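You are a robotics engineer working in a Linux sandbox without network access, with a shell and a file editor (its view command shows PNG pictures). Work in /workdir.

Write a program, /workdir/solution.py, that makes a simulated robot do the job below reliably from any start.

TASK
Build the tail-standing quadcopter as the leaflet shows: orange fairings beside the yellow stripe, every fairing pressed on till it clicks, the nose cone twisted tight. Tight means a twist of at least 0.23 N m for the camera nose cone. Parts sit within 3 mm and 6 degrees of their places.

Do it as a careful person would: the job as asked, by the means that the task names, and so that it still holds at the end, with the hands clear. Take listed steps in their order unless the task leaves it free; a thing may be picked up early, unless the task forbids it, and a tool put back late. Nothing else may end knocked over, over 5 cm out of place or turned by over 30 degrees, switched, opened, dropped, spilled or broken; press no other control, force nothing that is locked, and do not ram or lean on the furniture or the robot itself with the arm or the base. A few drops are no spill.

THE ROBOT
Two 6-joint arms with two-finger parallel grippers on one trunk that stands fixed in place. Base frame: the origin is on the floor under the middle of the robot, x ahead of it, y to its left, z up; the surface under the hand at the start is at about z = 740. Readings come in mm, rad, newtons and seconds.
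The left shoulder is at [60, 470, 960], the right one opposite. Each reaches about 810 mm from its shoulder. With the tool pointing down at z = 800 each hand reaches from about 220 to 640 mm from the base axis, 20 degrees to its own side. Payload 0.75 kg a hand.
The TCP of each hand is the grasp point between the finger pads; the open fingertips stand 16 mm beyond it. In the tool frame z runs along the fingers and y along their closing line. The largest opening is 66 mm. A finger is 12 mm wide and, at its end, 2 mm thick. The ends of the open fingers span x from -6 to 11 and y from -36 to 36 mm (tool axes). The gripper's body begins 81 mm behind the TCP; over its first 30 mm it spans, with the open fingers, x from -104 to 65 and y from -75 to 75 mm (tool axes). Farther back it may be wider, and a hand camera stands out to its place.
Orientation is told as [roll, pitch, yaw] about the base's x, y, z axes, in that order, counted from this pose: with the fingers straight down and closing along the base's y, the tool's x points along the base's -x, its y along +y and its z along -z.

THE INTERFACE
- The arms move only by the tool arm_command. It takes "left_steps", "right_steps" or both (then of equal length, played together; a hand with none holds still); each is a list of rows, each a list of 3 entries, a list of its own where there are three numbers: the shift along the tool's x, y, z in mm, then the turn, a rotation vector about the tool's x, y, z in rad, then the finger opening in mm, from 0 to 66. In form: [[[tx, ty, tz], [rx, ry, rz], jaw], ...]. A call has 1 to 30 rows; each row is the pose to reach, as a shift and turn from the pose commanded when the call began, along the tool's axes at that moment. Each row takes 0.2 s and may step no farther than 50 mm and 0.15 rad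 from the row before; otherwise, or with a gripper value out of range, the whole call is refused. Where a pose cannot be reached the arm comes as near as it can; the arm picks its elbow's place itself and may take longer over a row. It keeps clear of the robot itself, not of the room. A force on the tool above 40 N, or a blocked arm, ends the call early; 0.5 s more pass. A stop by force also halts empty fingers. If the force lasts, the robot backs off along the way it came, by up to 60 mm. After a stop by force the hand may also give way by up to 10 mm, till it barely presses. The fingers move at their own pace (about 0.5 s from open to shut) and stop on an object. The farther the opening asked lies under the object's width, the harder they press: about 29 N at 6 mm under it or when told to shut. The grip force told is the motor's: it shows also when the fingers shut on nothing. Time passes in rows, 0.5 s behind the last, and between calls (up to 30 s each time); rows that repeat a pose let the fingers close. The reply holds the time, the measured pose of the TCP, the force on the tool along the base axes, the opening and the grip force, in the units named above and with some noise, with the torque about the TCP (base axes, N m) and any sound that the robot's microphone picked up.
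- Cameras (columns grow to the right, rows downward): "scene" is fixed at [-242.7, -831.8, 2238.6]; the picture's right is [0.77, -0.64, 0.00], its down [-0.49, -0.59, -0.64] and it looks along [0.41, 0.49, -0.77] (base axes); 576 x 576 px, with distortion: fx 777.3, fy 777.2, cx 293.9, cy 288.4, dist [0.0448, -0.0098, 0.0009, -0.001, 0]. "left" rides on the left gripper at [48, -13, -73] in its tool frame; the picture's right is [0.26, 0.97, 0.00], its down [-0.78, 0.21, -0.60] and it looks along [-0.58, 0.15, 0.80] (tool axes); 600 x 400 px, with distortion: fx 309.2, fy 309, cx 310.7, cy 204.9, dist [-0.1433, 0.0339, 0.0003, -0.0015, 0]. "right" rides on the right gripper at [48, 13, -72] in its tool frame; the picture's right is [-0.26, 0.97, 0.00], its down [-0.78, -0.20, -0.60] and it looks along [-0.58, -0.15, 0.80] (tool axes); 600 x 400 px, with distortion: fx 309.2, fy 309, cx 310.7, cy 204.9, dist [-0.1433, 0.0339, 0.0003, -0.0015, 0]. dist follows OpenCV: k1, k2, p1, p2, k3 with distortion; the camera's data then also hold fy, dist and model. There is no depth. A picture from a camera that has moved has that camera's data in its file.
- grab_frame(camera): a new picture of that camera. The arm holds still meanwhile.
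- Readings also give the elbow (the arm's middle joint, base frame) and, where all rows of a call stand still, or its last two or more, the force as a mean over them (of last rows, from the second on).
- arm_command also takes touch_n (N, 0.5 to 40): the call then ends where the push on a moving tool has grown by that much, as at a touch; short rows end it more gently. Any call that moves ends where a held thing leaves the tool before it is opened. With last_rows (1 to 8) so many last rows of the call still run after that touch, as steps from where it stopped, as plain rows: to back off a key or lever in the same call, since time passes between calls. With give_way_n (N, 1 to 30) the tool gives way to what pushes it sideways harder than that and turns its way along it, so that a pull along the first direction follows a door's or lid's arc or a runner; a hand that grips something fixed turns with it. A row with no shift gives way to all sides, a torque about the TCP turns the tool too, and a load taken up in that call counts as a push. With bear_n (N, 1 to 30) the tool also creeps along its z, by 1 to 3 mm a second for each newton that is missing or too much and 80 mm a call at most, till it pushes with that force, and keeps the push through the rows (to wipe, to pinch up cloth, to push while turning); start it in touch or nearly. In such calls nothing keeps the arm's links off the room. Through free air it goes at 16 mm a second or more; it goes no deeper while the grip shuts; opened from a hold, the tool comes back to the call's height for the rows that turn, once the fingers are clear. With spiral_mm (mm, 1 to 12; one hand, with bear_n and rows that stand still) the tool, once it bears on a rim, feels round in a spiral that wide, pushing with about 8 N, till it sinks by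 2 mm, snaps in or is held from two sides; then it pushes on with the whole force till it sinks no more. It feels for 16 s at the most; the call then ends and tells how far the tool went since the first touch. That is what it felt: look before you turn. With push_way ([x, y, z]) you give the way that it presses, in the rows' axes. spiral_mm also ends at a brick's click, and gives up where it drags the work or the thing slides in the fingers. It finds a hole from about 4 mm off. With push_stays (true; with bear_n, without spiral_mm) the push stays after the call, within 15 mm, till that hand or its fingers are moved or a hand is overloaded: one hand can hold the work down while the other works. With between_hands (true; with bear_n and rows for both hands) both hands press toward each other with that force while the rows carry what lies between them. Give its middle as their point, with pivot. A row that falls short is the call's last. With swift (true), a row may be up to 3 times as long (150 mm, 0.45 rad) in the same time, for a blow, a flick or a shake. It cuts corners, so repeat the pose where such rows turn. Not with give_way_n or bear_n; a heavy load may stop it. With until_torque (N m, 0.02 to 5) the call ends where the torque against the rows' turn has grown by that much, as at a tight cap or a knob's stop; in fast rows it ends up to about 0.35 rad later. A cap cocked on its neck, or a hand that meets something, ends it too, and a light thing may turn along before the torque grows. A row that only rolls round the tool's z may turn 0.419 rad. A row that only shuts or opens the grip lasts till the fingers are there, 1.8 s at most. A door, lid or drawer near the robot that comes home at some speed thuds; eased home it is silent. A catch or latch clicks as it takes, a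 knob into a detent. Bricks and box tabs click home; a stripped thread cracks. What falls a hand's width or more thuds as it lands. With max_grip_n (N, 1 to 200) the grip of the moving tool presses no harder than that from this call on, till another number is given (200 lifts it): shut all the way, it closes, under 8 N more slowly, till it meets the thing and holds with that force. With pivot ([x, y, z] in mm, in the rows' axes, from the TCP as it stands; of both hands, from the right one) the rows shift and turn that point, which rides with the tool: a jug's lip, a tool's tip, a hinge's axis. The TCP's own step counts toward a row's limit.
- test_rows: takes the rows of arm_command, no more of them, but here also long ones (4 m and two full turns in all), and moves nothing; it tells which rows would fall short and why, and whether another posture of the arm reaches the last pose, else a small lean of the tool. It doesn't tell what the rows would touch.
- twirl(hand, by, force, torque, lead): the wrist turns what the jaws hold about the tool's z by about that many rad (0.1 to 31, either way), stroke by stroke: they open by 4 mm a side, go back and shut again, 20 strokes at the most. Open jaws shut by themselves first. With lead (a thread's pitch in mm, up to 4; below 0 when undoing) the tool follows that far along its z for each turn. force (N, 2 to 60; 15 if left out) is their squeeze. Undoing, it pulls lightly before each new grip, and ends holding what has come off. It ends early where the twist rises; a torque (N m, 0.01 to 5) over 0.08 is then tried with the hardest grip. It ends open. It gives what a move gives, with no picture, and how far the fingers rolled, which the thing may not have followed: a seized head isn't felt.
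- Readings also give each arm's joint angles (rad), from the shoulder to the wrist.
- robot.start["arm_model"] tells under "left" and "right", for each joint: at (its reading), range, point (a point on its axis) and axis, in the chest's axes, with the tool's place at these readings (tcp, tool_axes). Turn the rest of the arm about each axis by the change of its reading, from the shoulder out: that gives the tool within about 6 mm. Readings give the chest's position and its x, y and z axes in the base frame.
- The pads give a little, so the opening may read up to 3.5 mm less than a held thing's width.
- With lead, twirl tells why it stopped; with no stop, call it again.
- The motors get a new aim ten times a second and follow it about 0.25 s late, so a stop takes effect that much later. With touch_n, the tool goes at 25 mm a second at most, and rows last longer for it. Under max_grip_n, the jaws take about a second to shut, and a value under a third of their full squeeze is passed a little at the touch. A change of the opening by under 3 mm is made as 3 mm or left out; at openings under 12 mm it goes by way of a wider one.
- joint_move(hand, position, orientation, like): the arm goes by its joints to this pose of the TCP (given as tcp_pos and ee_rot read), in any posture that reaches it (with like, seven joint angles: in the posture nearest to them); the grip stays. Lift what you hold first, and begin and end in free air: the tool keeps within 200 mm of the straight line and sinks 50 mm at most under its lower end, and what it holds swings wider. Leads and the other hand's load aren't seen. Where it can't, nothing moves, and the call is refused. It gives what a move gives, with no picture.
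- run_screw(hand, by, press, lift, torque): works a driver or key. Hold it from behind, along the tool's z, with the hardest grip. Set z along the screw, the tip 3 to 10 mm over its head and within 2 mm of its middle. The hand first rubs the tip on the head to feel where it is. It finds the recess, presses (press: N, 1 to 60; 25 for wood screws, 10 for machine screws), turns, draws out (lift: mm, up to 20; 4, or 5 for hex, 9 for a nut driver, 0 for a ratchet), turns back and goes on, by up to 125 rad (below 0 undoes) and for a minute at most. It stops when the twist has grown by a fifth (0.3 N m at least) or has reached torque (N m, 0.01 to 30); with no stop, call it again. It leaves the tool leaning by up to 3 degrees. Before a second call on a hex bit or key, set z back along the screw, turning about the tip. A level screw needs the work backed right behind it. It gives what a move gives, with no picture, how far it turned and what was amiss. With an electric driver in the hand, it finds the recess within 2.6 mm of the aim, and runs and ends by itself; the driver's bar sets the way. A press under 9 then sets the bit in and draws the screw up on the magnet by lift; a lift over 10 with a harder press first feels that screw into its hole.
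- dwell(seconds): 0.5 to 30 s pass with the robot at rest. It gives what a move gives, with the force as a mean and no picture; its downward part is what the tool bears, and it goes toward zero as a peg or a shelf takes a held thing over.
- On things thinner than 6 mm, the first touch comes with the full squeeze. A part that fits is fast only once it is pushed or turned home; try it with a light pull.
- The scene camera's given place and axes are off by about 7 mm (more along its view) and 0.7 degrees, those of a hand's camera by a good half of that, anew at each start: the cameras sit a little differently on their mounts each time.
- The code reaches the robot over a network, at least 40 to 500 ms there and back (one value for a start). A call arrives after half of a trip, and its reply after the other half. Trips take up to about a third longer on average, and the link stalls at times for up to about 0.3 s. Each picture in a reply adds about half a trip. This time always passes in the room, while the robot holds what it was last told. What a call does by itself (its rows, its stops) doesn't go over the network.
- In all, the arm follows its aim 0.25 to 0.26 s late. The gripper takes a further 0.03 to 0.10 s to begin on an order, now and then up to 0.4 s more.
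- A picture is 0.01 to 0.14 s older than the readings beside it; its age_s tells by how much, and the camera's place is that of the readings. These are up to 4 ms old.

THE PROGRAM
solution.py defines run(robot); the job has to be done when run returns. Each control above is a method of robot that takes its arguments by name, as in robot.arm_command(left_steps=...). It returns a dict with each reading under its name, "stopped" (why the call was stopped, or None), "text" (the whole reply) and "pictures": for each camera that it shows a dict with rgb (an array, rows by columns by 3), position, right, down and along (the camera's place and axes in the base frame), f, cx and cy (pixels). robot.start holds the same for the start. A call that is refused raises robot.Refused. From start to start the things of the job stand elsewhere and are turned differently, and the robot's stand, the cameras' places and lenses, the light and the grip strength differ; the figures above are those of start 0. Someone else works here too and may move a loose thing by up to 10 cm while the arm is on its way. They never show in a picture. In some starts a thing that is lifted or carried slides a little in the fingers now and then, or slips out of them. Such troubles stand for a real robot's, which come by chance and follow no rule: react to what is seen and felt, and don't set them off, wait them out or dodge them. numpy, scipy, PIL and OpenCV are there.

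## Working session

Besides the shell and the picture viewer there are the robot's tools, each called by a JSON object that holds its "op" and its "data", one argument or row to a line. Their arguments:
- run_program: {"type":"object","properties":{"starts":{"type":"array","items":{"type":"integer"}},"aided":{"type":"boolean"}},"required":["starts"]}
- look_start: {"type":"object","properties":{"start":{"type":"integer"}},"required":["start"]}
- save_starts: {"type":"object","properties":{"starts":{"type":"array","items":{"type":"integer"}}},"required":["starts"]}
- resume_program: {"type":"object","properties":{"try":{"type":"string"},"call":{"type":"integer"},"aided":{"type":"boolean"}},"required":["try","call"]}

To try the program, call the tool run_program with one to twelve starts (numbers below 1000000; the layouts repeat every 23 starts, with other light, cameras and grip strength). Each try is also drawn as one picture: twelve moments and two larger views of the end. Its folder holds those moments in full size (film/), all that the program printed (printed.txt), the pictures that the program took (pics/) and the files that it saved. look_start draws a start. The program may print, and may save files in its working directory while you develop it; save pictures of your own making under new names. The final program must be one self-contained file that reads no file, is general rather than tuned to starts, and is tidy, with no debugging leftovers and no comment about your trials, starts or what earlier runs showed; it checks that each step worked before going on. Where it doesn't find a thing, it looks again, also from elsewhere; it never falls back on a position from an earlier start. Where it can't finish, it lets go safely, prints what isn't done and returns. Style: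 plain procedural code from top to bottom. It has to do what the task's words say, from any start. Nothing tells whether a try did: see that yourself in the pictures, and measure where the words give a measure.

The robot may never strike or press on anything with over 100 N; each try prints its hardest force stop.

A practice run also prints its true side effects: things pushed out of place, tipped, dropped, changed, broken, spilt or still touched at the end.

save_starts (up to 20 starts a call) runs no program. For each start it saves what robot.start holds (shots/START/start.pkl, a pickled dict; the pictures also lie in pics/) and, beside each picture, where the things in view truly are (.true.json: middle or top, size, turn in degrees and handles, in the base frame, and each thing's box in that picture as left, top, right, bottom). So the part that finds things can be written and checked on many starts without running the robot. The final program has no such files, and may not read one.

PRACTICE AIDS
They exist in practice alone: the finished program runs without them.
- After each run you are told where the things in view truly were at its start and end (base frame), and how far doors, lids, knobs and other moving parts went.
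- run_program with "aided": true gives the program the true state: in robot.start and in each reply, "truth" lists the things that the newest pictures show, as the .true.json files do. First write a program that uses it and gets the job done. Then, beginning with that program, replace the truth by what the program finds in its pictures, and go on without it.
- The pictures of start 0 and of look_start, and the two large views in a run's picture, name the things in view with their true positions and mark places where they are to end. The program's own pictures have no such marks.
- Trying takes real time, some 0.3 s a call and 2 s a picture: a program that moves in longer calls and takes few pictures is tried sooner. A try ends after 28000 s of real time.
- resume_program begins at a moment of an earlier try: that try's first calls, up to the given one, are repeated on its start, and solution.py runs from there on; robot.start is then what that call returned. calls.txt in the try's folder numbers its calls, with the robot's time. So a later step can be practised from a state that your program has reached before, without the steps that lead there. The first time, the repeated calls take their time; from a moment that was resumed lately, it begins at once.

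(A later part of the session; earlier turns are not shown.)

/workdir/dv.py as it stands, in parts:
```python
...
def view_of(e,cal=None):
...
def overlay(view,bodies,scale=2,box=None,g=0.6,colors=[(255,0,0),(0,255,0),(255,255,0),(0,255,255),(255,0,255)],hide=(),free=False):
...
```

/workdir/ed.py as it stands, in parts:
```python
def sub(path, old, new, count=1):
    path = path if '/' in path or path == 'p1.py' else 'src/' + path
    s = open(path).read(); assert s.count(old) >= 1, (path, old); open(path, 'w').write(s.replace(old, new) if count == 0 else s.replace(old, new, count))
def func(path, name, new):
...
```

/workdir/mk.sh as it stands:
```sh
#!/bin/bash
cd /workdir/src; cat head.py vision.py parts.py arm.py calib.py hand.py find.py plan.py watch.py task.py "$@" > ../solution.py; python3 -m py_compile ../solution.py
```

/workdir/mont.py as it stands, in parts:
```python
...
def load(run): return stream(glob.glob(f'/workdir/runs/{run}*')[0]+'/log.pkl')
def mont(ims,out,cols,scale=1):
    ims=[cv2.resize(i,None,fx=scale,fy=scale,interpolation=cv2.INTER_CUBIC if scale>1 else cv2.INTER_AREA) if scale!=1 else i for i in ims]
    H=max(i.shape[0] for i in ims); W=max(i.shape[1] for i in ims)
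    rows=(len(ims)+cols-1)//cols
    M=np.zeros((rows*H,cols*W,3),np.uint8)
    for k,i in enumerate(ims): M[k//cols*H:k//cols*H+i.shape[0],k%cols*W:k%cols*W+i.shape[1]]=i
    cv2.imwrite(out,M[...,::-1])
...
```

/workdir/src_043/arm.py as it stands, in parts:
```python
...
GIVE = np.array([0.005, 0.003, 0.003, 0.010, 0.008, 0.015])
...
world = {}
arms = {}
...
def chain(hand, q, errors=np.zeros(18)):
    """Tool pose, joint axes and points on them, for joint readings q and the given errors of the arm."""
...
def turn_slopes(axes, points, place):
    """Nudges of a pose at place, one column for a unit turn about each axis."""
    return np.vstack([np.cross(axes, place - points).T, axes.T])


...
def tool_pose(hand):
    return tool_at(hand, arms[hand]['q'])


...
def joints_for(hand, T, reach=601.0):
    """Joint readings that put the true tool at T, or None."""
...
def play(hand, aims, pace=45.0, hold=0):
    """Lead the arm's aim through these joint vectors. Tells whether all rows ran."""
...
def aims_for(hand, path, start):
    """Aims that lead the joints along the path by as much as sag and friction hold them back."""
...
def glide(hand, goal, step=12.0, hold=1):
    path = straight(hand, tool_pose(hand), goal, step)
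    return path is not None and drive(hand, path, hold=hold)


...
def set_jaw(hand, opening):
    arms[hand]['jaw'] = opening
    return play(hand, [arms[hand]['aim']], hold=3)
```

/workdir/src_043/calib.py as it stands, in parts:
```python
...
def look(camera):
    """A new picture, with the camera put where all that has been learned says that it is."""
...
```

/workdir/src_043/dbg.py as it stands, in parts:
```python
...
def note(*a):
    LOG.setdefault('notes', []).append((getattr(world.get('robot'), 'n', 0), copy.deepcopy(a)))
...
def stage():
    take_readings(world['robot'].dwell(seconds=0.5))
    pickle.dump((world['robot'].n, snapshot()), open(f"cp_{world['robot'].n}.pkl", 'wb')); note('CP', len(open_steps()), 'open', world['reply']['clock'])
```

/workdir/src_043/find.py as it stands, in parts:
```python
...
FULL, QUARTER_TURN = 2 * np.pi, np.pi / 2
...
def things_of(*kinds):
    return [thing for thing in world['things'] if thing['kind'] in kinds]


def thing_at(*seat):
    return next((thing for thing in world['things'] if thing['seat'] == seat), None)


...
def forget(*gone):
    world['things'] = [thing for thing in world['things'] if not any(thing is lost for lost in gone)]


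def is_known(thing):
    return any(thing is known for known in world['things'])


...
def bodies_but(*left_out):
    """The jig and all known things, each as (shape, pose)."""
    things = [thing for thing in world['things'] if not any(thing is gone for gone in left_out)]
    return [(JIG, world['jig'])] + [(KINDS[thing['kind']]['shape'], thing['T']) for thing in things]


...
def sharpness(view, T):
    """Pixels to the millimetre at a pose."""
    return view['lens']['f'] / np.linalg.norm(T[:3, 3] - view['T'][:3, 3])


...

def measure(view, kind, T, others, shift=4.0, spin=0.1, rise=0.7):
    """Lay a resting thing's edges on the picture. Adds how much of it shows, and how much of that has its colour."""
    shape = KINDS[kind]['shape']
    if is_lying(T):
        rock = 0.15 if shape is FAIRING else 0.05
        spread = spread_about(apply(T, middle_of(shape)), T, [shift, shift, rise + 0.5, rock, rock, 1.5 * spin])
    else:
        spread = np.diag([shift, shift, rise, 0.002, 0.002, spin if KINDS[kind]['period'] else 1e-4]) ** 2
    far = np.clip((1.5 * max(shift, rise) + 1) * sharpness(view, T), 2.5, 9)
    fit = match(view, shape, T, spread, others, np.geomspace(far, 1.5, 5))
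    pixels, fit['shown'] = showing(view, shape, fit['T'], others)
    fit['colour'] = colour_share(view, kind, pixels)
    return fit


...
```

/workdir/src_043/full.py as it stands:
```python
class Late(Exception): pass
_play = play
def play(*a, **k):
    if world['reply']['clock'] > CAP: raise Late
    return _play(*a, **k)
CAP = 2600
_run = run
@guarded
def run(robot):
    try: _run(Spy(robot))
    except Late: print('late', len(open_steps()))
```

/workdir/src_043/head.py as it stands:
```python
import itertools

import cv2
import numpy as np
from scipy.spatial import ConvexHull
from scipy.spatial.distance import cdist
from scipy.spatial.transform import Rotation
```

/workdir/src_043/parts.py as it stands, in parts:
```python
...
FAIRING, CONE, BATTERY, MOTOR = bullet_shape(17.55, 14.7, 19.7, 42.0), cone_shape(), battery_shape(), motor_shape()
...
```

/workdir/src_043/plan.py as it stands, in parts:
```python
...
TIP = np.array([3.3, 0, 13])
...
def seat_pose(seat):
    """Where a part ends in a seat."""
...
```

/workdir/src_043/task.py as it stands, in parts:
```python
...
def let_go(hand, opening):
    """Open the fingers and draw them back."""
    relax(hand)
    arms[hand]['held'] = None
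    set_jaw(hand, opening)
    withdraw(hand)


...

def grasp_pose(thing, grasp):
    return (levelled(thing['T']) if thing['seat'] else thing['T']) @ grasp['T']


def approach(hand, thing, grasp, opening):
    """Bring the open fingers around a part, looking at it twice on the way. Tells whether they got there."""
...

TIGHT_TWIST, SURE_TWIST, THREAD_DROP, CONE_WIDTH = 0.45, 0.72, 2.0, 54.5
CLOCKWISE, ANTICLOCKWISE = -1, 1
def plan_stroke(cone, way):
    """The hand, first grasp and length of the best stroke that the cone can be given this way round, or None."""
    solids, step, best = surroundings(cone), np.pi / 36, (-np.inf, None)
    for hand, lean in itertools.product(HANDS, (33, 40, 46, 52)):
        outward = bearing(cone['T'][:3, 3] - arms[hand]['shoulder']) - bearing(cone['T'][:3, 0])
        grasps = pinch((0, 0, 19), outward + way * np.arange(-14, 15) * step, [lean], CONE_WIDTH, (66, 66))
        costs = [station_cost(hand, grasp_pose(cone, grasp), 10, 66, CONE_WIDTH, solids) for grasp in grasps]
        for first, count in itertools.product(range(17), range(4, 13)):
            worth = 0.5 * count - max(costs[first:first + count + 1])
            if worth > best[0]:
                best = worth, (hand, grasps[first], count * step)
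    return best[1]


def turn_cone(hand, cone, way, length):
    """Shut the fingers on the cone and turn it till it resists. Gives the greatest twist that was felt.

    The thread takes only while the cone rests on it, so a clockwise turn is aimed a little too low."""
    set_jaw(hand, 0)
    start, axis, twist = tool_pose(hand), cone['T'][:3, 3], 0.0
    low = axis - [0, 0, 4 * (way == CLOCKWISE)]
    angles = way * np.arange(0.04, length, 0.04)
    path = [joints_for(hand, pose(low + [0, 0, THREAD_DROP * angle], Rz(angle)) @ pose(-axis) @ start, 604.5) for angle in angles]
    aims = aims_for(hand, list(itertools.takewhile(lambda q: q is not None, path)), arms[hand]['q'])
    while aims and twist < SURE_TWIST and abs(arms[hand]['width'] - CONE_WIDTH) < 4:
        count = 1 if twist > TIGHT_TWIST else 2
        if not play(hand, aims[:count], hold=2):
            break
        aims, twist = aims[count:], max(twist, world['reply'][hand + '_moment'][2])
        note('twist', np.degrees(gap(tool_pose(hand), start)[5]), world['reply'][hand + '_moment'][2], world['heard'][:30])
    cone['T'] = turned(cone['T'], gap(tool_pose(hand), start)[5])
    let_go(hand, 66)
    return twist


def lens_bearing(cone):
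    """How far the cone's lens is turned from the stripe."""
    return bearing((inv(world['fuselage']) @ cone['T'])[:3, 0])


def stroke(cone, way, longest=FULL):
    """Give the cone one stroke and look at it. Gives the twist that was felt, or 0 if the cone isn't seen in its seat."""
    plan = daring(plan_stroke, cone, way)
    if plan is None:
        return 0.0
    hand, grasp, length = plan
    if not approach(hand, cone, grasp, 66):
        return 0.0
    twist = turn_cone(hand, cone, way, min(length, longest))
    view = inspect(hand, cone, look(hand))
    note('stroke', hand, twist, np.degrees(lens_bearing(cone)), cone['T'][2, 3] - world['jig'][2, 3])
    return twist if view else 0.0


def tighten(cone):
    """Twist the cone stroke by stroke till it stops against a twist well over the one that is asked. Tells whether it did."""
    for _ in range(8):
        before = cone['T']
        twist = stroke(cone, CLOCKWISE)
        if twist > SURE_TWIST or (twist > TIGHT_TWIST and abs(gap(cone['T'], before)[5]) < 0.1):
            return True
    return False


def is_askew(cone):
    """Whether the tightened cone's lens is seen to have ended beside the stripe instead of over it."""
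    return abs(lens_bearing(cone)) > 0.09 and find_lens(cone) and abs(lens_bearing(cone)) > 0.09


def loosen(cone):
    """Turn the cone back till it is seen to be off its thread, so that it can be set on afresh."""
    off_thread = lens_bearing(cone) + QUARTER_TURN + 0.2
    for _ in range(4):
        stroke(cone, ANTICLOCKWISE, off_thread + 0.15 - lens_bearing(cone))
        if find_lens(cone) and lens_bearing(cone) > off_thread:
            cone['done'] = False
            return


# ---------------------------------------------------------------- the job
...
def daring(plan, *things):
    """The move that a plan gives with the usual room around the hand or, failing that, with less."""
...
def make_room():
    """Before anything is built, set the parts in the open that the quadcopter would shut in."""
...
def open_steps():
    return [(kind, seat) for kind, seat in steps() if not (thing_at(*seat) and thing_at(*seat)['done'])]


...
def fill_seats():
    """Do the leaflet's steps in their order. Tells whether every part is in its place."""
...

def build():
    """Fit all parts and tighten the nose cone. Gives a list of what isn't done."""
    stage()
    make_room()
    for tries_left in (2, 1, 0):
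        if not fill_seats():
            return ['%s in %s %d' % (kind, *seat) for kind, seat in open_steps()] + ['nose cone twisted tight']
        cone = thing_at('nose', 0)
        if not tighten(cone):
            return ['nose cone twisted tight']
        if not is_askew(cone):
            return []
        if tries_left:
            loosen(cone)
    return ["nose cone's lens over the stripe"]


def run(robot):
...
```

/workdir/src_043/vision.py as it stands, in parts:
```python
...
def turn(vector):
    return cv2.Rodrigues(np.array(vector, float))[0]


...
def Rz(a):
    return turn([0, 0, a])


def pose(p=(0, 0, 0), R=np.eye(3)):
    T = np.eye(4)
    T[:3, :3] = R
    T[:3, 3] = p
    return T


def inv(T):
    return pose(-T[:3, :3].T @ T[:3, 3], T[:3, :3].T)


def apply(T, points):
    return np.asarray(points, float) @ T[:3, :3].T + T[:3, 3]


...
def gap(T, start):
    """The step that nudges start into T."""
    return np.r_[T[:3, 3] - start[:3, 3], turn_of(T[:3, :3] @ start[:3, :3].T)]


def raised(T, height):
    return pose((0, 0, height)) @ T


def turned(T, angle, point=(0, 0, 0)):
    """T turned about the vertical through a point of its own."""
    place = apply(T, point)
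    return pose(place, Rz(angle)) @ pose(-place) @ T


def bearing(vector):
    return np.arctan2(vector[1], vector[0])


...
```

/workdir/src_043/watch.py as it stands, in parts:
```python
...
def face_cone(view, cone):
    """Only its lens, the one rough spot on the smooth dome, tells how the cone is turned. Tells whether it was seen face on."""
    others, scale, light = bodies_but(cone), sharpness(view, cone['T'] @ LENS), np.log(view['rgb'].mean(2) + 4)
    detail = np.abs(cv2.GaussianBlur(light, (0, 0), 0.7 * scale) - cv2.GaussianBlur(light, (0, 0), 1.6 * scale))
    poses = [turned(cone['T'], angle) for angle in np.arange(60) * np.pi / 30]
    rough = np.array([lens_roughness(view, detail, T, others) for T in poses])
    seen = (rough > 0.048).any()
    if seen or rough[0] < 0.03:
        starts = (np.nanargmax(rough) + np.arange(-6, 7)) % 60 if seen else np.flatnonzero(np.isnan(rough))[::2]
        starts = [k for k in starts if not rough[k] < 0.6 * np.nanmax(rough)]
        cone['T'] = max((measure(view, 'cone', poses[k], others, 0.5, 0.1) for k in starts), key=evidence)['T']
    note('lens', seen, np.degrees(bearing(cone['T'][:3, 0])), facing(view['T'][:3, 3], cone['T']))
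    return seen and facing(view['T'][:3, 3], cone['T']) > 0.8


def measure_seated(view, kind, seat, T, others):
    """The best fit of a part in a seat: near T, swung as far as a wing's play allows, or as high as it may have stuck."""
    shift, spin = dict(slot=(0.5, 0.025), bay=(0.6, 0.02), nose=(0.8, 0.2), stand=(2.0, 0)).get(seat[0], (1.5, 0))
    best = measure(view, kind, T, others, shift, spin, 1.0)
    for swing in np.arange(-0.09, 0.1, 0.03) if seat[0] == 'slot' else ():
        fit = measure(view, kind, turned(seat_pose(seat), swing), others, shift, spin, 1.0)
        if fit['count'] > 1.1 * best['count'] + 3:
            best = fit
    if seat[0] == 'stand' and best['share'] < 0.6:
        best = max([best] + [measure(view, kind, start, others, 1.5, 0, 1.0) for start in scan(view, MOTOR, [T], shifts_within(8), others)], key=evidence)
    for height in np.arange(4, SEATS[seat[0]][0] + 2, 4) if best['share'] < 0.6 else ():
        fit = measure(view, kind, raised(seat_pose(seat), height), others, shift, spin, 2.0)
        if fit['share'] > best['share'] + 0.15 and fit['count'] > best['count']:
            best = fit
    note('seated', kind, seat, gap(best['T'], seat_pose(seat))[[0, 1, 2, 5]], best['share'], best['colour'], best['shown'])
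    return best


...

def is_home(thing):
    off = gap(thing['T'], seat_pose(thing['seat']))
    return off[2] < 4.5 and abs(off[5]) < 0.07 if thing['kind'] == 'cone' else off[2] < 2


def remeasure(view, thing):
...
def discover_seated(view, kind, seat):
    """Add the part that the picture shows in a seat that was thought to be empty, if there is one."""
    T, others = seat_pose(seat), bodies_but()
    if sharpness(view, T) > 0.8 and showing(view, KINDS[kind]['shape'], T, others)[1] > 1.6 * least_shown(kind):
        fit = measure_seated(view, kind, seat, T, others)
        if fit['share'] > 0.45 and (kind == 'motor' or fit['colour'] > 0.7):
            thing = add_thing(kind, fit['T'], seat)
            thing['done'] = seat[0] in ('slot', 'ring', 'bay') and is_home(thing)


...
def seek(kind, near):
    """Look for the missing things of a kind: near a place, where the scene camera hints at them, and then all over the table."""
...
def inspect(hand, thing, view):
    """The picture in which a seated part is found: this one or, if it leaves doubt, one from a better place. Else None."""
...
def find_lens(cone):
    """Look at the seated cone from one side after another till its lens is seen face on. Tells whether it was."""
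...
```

```bash
cd /workdir; cat > t_ed.py <<'EOF'
from ed import *
func('arm.py', 'bear', '''
def push_lead(hand, q, point, force):
    """How far the aim must lead the joints for a point of the tool to push down with a force in N."""
    tool, axes, points = chain(hand, q)
    return -GIVE * turn_slopes(axes, points, apply(tool, point))[2] * force / 1000


def bear(hand, force, point, base, rows=3):
    """Push down on a point of the tool with a force in N, by leading the aim beyond base."""
    arm = arms[hand]
    aim = base + push_lead(hand, arm['q'], point, force)
    return play(hand, [arm['aim'] + (aim - arm['aim']) * (k + 1) / rows for k in range(rows)], hold=2)
''')
func('task.py', 'turn_cone', '''
def turn_cone(hand, cone, way, length):
    """Shut the fingers on the cone and turn it till it resists. Gives the greatest twist that was felt.

    The thread takes only while the cone rests on it, so the cone is pushed down all the while."""
    set_jaw(hand, 0)
    start, axis, twist = tool_pose(hand), cone['T'][:3, 3], 0.0
    angles = way * np.arange(0.04, length, 0.04)
    path = [joints_for(hand, pose(axis + [0, 0, THREAD_DROP * angle], Rz(angle)) @ pose(-axis) @ start, 604.5) for angle in angles]
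    path = list(itertools.takewhile(lambda q: q is not None, path))
    aims = [aim + push_lead(hand, q, TIP, CONE_PUSH) for aim, q in zip(aims_for(hand, path, arms[hand]['q']), path)]
    bear(hand, CONE_PUSH, TIP, arms[hand]['aim'].copy())
    while aims and twist < SURE_TWIST and abs(arms[hand]['width'] - CONE_WIDTH) < 4:
        count = 1 if twist > TIGHT_TWIST else 2
        if not play(hand, aims[:count], hold=2):
            break
        aims, twist = aims[count:], max(twist, world['reply'][hand + '_moment'][2])
        note('twist', np.degrees(gap(tool_pose(hand), start)[5]), world['reply'][hand + '_moment'][2], world['heard'][:30])
    cone['T'] = turned(cone['T'], gap(tool_pose(hand), start)[5])
    let_go(hand, 66)
    return twist
''')
sub('task.py', "TIGHT_TWIST, SURE_TWIST, THREAD_DROP, CONE_WIDTH = 0.45, 0.72, 2.0, 54.5", "TIGHT_TWIST, SURE_TWIST, CONE_PUSH, THREAD_DROP, CONE_WIDTH = 0.45, 0.72, 9.0, 1.5, 54.5")
sub('find.py', "def measure(view, kind, T, others, shift=4.0, spin=0.1, rise=0.7):", "def measure(view, kind, T, others, shift=4.0, spin=0.1, rise=0.7, rock=0.002):")
sub('find.py', "[shift, shift, rise, 0.002, 0.002, spin if", "[shift, shift, rise, rock, rock, spin if")
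sub('watch.py', """    note('seated', kind, seat,""", """    if seat[0] == 'nose' and (best['share'] < 0.6 or is_cocked(T)):
        best = measure_cocked(view, T, others, best)
    note('seated', kind, seat,""")
sub('watch.py', '''def measure_seated(''', '''def is_cocked(T):
    return T[2, 2] < np.cos(0.06)


def measure_cocked(view, T, others, best):
    """A cone may sit with one side on the rim of its neck: the best fit of that, upright again, or the fit that is given."""
    upright = turned(seat_pose(('nose', 0)), bearing((inv(seat_pose(('nose', 0))) @ T)[:3, 0]))
    best = max(best, measure(view, 'cone', upright, others, 0.8, 0.2, 1.0), key=evidence)
    starts = [raised(upright, 4) @ pose(R=turn(Rz(heading)[:, 0] * 0.13)) for heading in np.arange(8) * np.pi / 4]
    fit = max((measure(view, 'cone', start, others, 1.5, 0.2, 1.5, 0.04) for start in starts), key=evidence)
    return fit if is_cocked(fit['T']) and fit['share'] > 0.5 and fit['count'] > 1.3 * best['count'] else best


def measure_seated(''')
func('watch.py', 'is_home', '''
def is_home(thing):
    off = gap(thing['T'], seat_pose(thing['seat']))
    return off[2] < 4.5 and abs(off[5]) < 0.07 and not is_cocked(thing['T']) if thing['kind'] == 'cone' else off[2] < 2
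''')
EOF
python3 t_ed.py; ./mk.sh dbg.py full.py; cat dv.py | head -50; cat > q26.py <<'EOF'
from dv import *
ims=[]
for a in sys.argv[1:]:
    run,_,ns=a.partition('/'); L=load(run)
    first=min(int(l.split()[0]) for l in open('runs/%s/notes.txt'%run) if 'seated cone' in l)
    for k,e in enumerate(L):
        if e['n']<first or e['cam']=='scene' or 'after' not in e: continue
        v=view_of(e); world.update(copy.deepcopy(e['after'])[0]); cone=things_of('cone')[0]
        if cone['seat']!=('nose',0): continue
        T=cone['T'] if 'prev' not in dir() or not ns else turned(prev,bearing(cone['T'][:3,0])-bearing(prev[:3,0]))
        o=bodies_but(cone); up=measure(v,'cone',T,o,0.8,0.2,1.0)
        f=measure_cocked(v,T,o,up); prev=f['T']
        print(run,e['n'],'%.2f %d -> %.2f %d'%(up['share'],up['count'],f['share'],f['count']),gap(f['T'],seat_pose(('nose',0))).round(2))
        if is_cocked(f['T']):
            p=apply(cone['T'],[0,0,30]); w=min(120*sharpness(v,pose(p)),399)
            ims.append(cv2.resize(overlay(v,[(CONE,f['T'])],3,(p,w,w),0.5),(240,240),interpolation=cv2.INTER_AREA))
if ims: mont(ims[:20],'v/a.png',5)
EOF
python3 q26.py 043_start198/1
```

```text
# offline access to the program's modules
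import os,sys,glob
os.chdir('/workdir')
for f in ['head','vision','parts','arm','calib']+[x for x in ['hand','find','plan','watch','task'] if os.path.exists(f'src/{x}.py')]+['dbg']: exec(compile(open(f'/workdir/src/{f}.py').read(),f+'.py','exec'))
from mont import load, mont, gam, stream
def use(e):
    w,a=copy.deepcopy(e['snap']); world.clear(); world.update(w); world.setdefault('sightings',[]); arms.update(a); world['reply']=e['state']
def view_of(e,cal=None):
    use(e)
    if cal:
        for h in HANDS: arms[h]['errors']=cal[1][1][h]['errors']
        world['jig']=cal[1][0]['jig']
    c=e['cam']; v=make_view(e['r']['pictures'][c]); v['camera']=c; v['number']=-1
    if c in HANDS:
        v['q']=arms[c]['q'].copy(); v['T']=tool_pose(c)@camera_mount(c)
        if 'finger_free' in globals(): v['free']=finger_free(c,v)
    return v
def cp(path): return pickle.load(open(glob.glob('/workdir/runs/'+path)[0],'rb'))
def calls(run): return stream(glob.glob(f'/workdir/runs/{run}*')[0]+'/calls.pkl')
def overlay(view,bodies,scale=2,box=None,g=0.6,colors=[(255,0,0),(0,255,0),(255,255,0),(0,255,255),(255,0,255)],hide=(),free=False):
    im=gam(view['rgb'].astype(np.uint8),g)
    if free: im=np.where(view['free'][...,None],im,(im*np.array([1,0.8,0.5])).astype(np.uint8))
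    im=cv2.resize(im,None,fx=scale,fy=scale,interpolation=cv2.INTER_CUBIC)
    for i,(s,T) in enumerate(bodies):
        _,_,uv,n=visible_edges(view,s,T,list(bodies)+list(hide))
        for u in uv:
            p=((u+0.5)*scale-0.5).round().astype(int); cv2.circle(im,(int(p[0]),int(p[1])),1 if scale>=3 else 0,colors[i%len(colors)],-1)
    if box is not None:
        c,w,h=box; c=pixels_of(view,np.array(c,float)) if len(c)==3 else c
        x0=int(np.clip(c[0]-w/2,0,view['rgb'].shape[1]-w)*scale); y0=int(np.clip(c[1]-h/2,0,view['rgb'].shape[0]-h)*scale); im=im[y0:y0+int(h*scale),x0:x0+int(w*scale)]
    if view.get('camera')!='scene': im=im[::-1,::-1]
    return np.ascontiguousarray(im)
def rectify(v,T,ur,vr,s=4,g=0.5,grid=10):
    # plane = T's x (columns) and y (rows)
    U,V=np.meshgrid(np.arange(ur[0],ur[1],1/s),np.arange(vr[0],vr[1],1/s)); P=np.stack([U,V,0*U],-1)
    im=gam(np.clip(sample(v['rgb'],pixels_of(v,apply(T,P))),0,255).astype(np.uint8),g)
    for u in range(int(np.ceil(ur[0]/grid)*grid),int(ur[1]),grid):
        for w in range(int(np.ceil(vr[0]/grid)*grid),int(vr[1]),grid): cv2.circle(im,(int((u-ur[0])*s),int((w-vr[0])*s)),2 if u==0 or w==0 else 1,(255,0,0),-1)
        if u%(2*grid)==0: cv2.putText(im,str(u),(int((u-ur[0])*s)-10,12),0,0.4,(0,0,255),1)
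    for w in range(int(np.ceil(vr[0]/grid/2)*grid*2),int(vr[1]),2*grid): cv2.putText(im,str(w),(2,int((w-vr[0])*s)+4),0,0.4,(0,0,255),1)
    return im
def plot(panels,cols,out='v/a.png',W=420,H=330):
    ims=[]
    for title,series in panels:
        im=np.full((H,W,3),255,np.uint8); X=np.concatenate([s[0] for s in series]); Y=np.concatenate([s[1] for s in series])
        x0,x1,y0,y1=X.min(),X.max(),Y.min(),Y.max(); f=lambda x,y:(int(30+(x-x0)/(x1-x0+1e-9)*(W-40)),int(H-20-(y-y0)/(y1-y0+1e-9)*(H-40)))
        cv2.line(im,f(x0,0),f(x1,0),(200,200,200)); cv2.line(im,f(0,y0),f(0,y1),(200,200,200))
        for s,c in zip(series,[(220,0,0),(0,150,0),(0,0,230),(0,0,0),(230,140,0),(160,0,160)]*3):
            for x,y in zip(s[0],s[1]): cv2.circle(im,f(x,y),2,c,-1)
            if len(s)>2: cv2.polylines(im,[np.array([f(x,y) for x,y in zip(s[0],s[1])])],False,c)
043_start198 775 0.78 167 -> 0.78 167 [-0.67 -0.56  2.34 -0.   -0.    0.02]
043_start198 779 0.55 97 -> 0.64 103 [-1.97 -0.41  2.19  0.    0.    0.11]
043_start198 781 0.70 116 -> 0.64 125 [-2.06  0.63  2.47  0.    0.   -0.2 ]
043_start198 805 0.63 103 -> 0.64 104 [-0.85  0.44  1.4  -0.    0.   -1.  ]
043_start198 807 0.57 118 -> 0.57 118 [-0.79 -0.53  2.48  0.    0.   -1.05]
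043_start198 809 0.57 121 -> 0.57 121 [-0.68 -0.68  1.47  0.    0.   -1.03]
043_start198 828 0.56 116 -> 0.57 118 [-0.35 -1.16  0.03  0.    0.   -1.82]
043_start198 830 0.51 105 -> 0.51 105 [-0.19 -0.26 -0.65  0.   -0.   -1.84]
043_start198 832 0.57 117 -> 0.57 117 [-0.34 -0.44 -0.15  0.    0.   -1.82]
043_start198 834 0.55 113 -> 0.55 113 [-0.33 -0.15 -0.04 -0.    0.   -1.82]
043_start198 856 0.58 119 -> 0.60 122 [-0.95 -0.55  2.5   0.    0.   -0.8 ]
043_start198 859 0.80 167 -> 0.80 167 [-0.5  -1.01  1.55  0.    0.   -0.81]
043_start198 862 0.73 122 -> 0.73 122 [-0.37 -0.98  1.46  0.    0.   -0.77]
043_start198 864 0.82 141 -> 0.82 141 [-0.58 -0.46  1.82  0.   -0.   -0.81]
043_start198 883 0.30 50 -> 0.62 106 [ 1.72  0.92  2.52 -0.02  0.14  0.1 ]
043_start198 885 0.73 124 -> 0.73 124 [ 2.25  0.63  2.1  -0.02  0.14  0.11]
043_start198 887 0.62 109 -> 0.62 109 [ 2.31  0.76  2.01 -0.02  0.14  0.1 ]
043_start198 889 0.58 117 -> 0.58 117 [ 2.52  0.37  2.32 -0.02  0.14  0.12]
043_start198 892 0.65 140 -> 0.65 140 [ 2.73  0.9   2.27 -0.03  0.14  0.25]
043_start198 894 0.76 165 -> 0.76 165 [ 2.27  0.08  1.41 -0.03  0.14  0.24]
043_start198 896 0.79 168 -> 0.79 168 [ 2.62  0.39  1.41 -0.02  0.14  0.18]
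043_start198 899 0.84 142 -> 0.84 142 [ 2.32  0.84  2.16 -0.01  0.15  0.05]
043_start198 903 0.65 139 -> 0.65 139 [ 2.32  0.6   1.87 -0.03  0.14  0.27]
043_start198 905 0.75 162 -> 0.75 162 [ 2.61  0.14  1.52 -0.03  0.14  0.24]
043_start198 907 0.79 167 -> 0.79 167 [ 2.39  0.42  1.4  -0.03  0.15  0.26]
043_start198 910 0.80 135 -> 0.80 135 [ 2.27  0.5   1.81 -0.01  0.15  0.05]
043_start198 914 0.65 140 -> 0.65 140 [ 2.21  0.62  1.92 -0.03  0.14  0.27]
043_start198 916 0.76 163 -> 0.76 163 [ 2.08  0.28  1.43 -0.02  0.15  0.25]
043_start198 918 0.80 169 -> 0.80 169 [ 1.88 -0.13  1.14 -0.02  0.15  0.25]
043_start198 921 0.45 75 -> 0.63 116 [ 1.54  0.42  4.04 -0.05  0.07  0.01]
043_start198 923 0.45 75 -> 0.63 111 [ 2.08  0.91  2.66 -0.02  0.15  0.05]
043_start198 944 0.46 76 -> 0.65 128 [ 1.15 -2.1   3.33  0.08  0.19 -1.34]
043_start198 946 0.39 79 -> 0.58 120 [-0.64 -3.24  2.53  0.07  0.23 -1.12]
043_start198 948 0.45 92 -> 0.45 92 [-0.28 -3.99  2.65  0.06  0.23 -1.02]
043_start198 950 0.62 107 -> 0.62 107 [ 1.06 -3.7   2.32  0.1   0.22 -1.37]
043_start198 953 0.42 84 -> 0.66 140 [ 0.84 -4.65  2.06  0.03  0.16 -1.23]
043_start198 956 0.69 141 -> 0.69 141 [ 0.3  -4.93  1.46  0.02  0.16 -1.  ]
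043_start198 959 0.71 145 -> 0.71 145 [ 0.36 -4.91  1.7   0.02  0.15 -1.  ]
043_start198 962 0.71 149 -> 0.71 149 [ 0.67 -4.95  1.85  0.02  0.15 -1.  ]
043_start198 965 0.71 147 -> 0.71 147 [ 0.37 -4.63  1.79  0.02  0.15 -0.99]
043_start198 968 0.69 146 -> 0.69 146 [ 0.46 -5.02  1.9   0.02  0.15 -0.99]
043_start198 971 0.72 148 -> 0.72 148 [ 0.32 -5.04  1.86  0.02  0.15 -0.98]
```

```bash
cd /workdir; grep -n -A6 "^def turned\|^def levelled\|^def bearing" src/vision.py src/head.py; cat > t_ed.py <<'EOF'
from ed import *
sub('watch.py', "poses = [turned(cone['T'], angle) for angle in np.arange(60) * np.pi / 30]", "poses = [cone['T'] @ pose(R=Rz(angle)) for angle in np.arange(60) * np.pi / 30]")
sub('watch.py', "thing['done'] = seat[0] in ('slot', 'ring', 'bay') and is_home(thing)",
    "thing['done'] = not is_cocked(thing['T']) if kind == 'cone' else seat[0] in ('slot', 'ring', 'bay') and is_home(thing)")
func('task.py', 'grasp_pose', '')
sub('task.py', "grasp_pose(thing, grasp)", "thing['T'] @ grasp['T']", 0)
sub('task.py', "grasp_pose(cone, grasp)", "cone['T'] @ grasp['T']", 0)
func('task.py', 'stroke', '''
def stroke(cone, way, longest=FULL):
    """Give the cone one stroke and look whether it still sits on its neck. Gives the twist that was felt."""
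    plan, twist = daring(plan_stroke, cone, way), 0.0
    if plan is None:
        return twist
    hand, grasp, length = plan
    if approach(hand, cone, grasp, 66):
        twist = turn_cone(hand, cone, way, min(length, longest))
    if inspect(hand, cone, look(hand)) is None:
        forget(cone)
        seek('cone', cone['T'][:3, 3])
    cone['done'] = is_known(cone) and not is_cocked(cone['T'])
    note('stroke', hand, twist, np.degrees(lens_bearing(cone)), cone['T'][2, 3] - world['jig'][2, 3], cone['done'])
    return twist
''')
func('task.py', 'tighten', '''
def tighten(cone):
    """Twist the cone stroke by stroke till it stops against a twist well over the one that is asked. Tells whether it did."""
    for _ in range(6):
        before = cone['T']
        twist = stroke(cone, CLOCKWISE)
        if not cone['done'] or twist > SURE_TWIST or (twist > TIGHT_TWIST and abs(gap(cone['T'], before)[5]) < 0.1):
            return cone['done']
    return False
''')
func('task.py', 'is_askew', '''
def is_askew(cone):
    """Whether the tightened cone's lens is seen to have ended beside the stripe instead of over it."""
    return find_lens(cone) and abs(lens_bearing(cone)) > 0.09
''')
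func('task.py', 'loosen', '''
def loosen(cone):
    """Turn the cone back till it is seen to be off its thread, so that it can be set on afresh."""
    off_thread = lens_bearing(cone) + QUARTER_TURN + 0.2
    for _ in range(4):
        if cone['done']:
            stroke(cone, ANTICLOCKWISE, off_thread + 0.15 - lens_bearing(cone))
        if cone['done'] and find_lens(cone) and lens_bearing(cone) > off_thread:
            cone['done'] = False
''')
func('task.py', 'build', '''
def build():
    """Fit all parts and tighten the nose cone. Gives a list of what isn't done."""
    stage()
    make_room()
    for tries_left in (2, 1, 0):
        if not fill_seats():
            break
        cone = thing_at('nose', 0)
        if tighten(cone):
            if not is_askew(cone):
                return []
            if not tries_left:
                return ["nose cone's lens over the stripe"]
            loosen(cone)
    return ['%s in %s %d' % (kind, *seat) for kind, seat in open_steps()] + ['nose cone twisted tight']
''')
EOF
python3 t_ed.py; cat > src/e44.py <<'EOF'

_steps = steps
def steps(): return _steps()[-1:]
VARIANTS = [(-2, 0), (2.4, 3), (9, 3), (9, 0), (0.5, 0), (2.4, -3), (9, -3)]
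NOW = []
_turn_cone = turn_cone
def turn_cone(hand, cone, way, length):
    global CONE_PUSH
    CONE_PUSH = 9.0
    if NOW:
        CONE_PUSH, off = NOW.pop()
        if off:
            shift = tool_pose(hand)[:3, 1] * off
            a = tool_pose(hand); glide(hand, pose(shift) @ a); note('shifted', gap(tool_pose(hand), a)[:3] @ a[:3, :3])
            cone['T'] = pose(shift) @ cone['T']
            t = _turn_cone(hand, cone, way, length)
            cone['T'] = pose(-shift) @ cone['T']
            return t
    return _turn_cone(hand, cone, way, length)
def build():
    seed = int(abs(world['jig'][0, 3]) * 1000) % 7
    for cycle in range(9):
        if not fill_seats(): return ['fill']
        cone = thing_at('nose', 0)
        a = lens_bearing(cone); v = VARIANTS[(seed + cycle) % 7]; NOW[:] = [v]
        tight = tighten(cone)
        ok = tight and find_lens(cone)
        note('RESULT', v, tight, ok, np.degrees(a), np.degrees(lens_bearing(cone)), np.degrees(a - lens_bearing(cone)))
        if tight: loosen(cone)
    return []
EOF
sed -i 's/^CAP = .*/CAP = 1400/' src/full.py; ./mk.sh dbg.py e44.py full.py; python3 lint.py | grep -v "unused local"
```

```text
src/vision.py:52:def turned(T, angle, point=(0, 0, 0)):
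src/vision.py-53-    """T turned about the vertical through a point of its own."""
src/vision.py-54-    place = apply(T, point)
src/vision.py-55-    return pose(place, Rz(angle)) @ pose(-place) @ T
src/vision.py-56-
src/vision.py-57-
src/vision.py:58:def bearing(vector):
src/vision.py-59-    return np.arctan2(vector[1], vector[0])
src/vision.py-60-
src/vision.py-61-
src/vision.py:62:def levelled(T):
src/vision.py-63-    return pose(T[:3, 3], Rz(bearing(T[:3, 0])))
src/vision.py-64-
src/vision.py-65-
src/vision.py-66-def unit(v):
src/vision.py-67-    return v / np.maximum(np.linalg.norm(v, axis=-1, keepdims=True), 1e-12)
src/vision.py-68-
unused: ['D', 'checkpoint', 'finger_shape', 'os', 'restore', 'sys', 'tag', 'truth']
```

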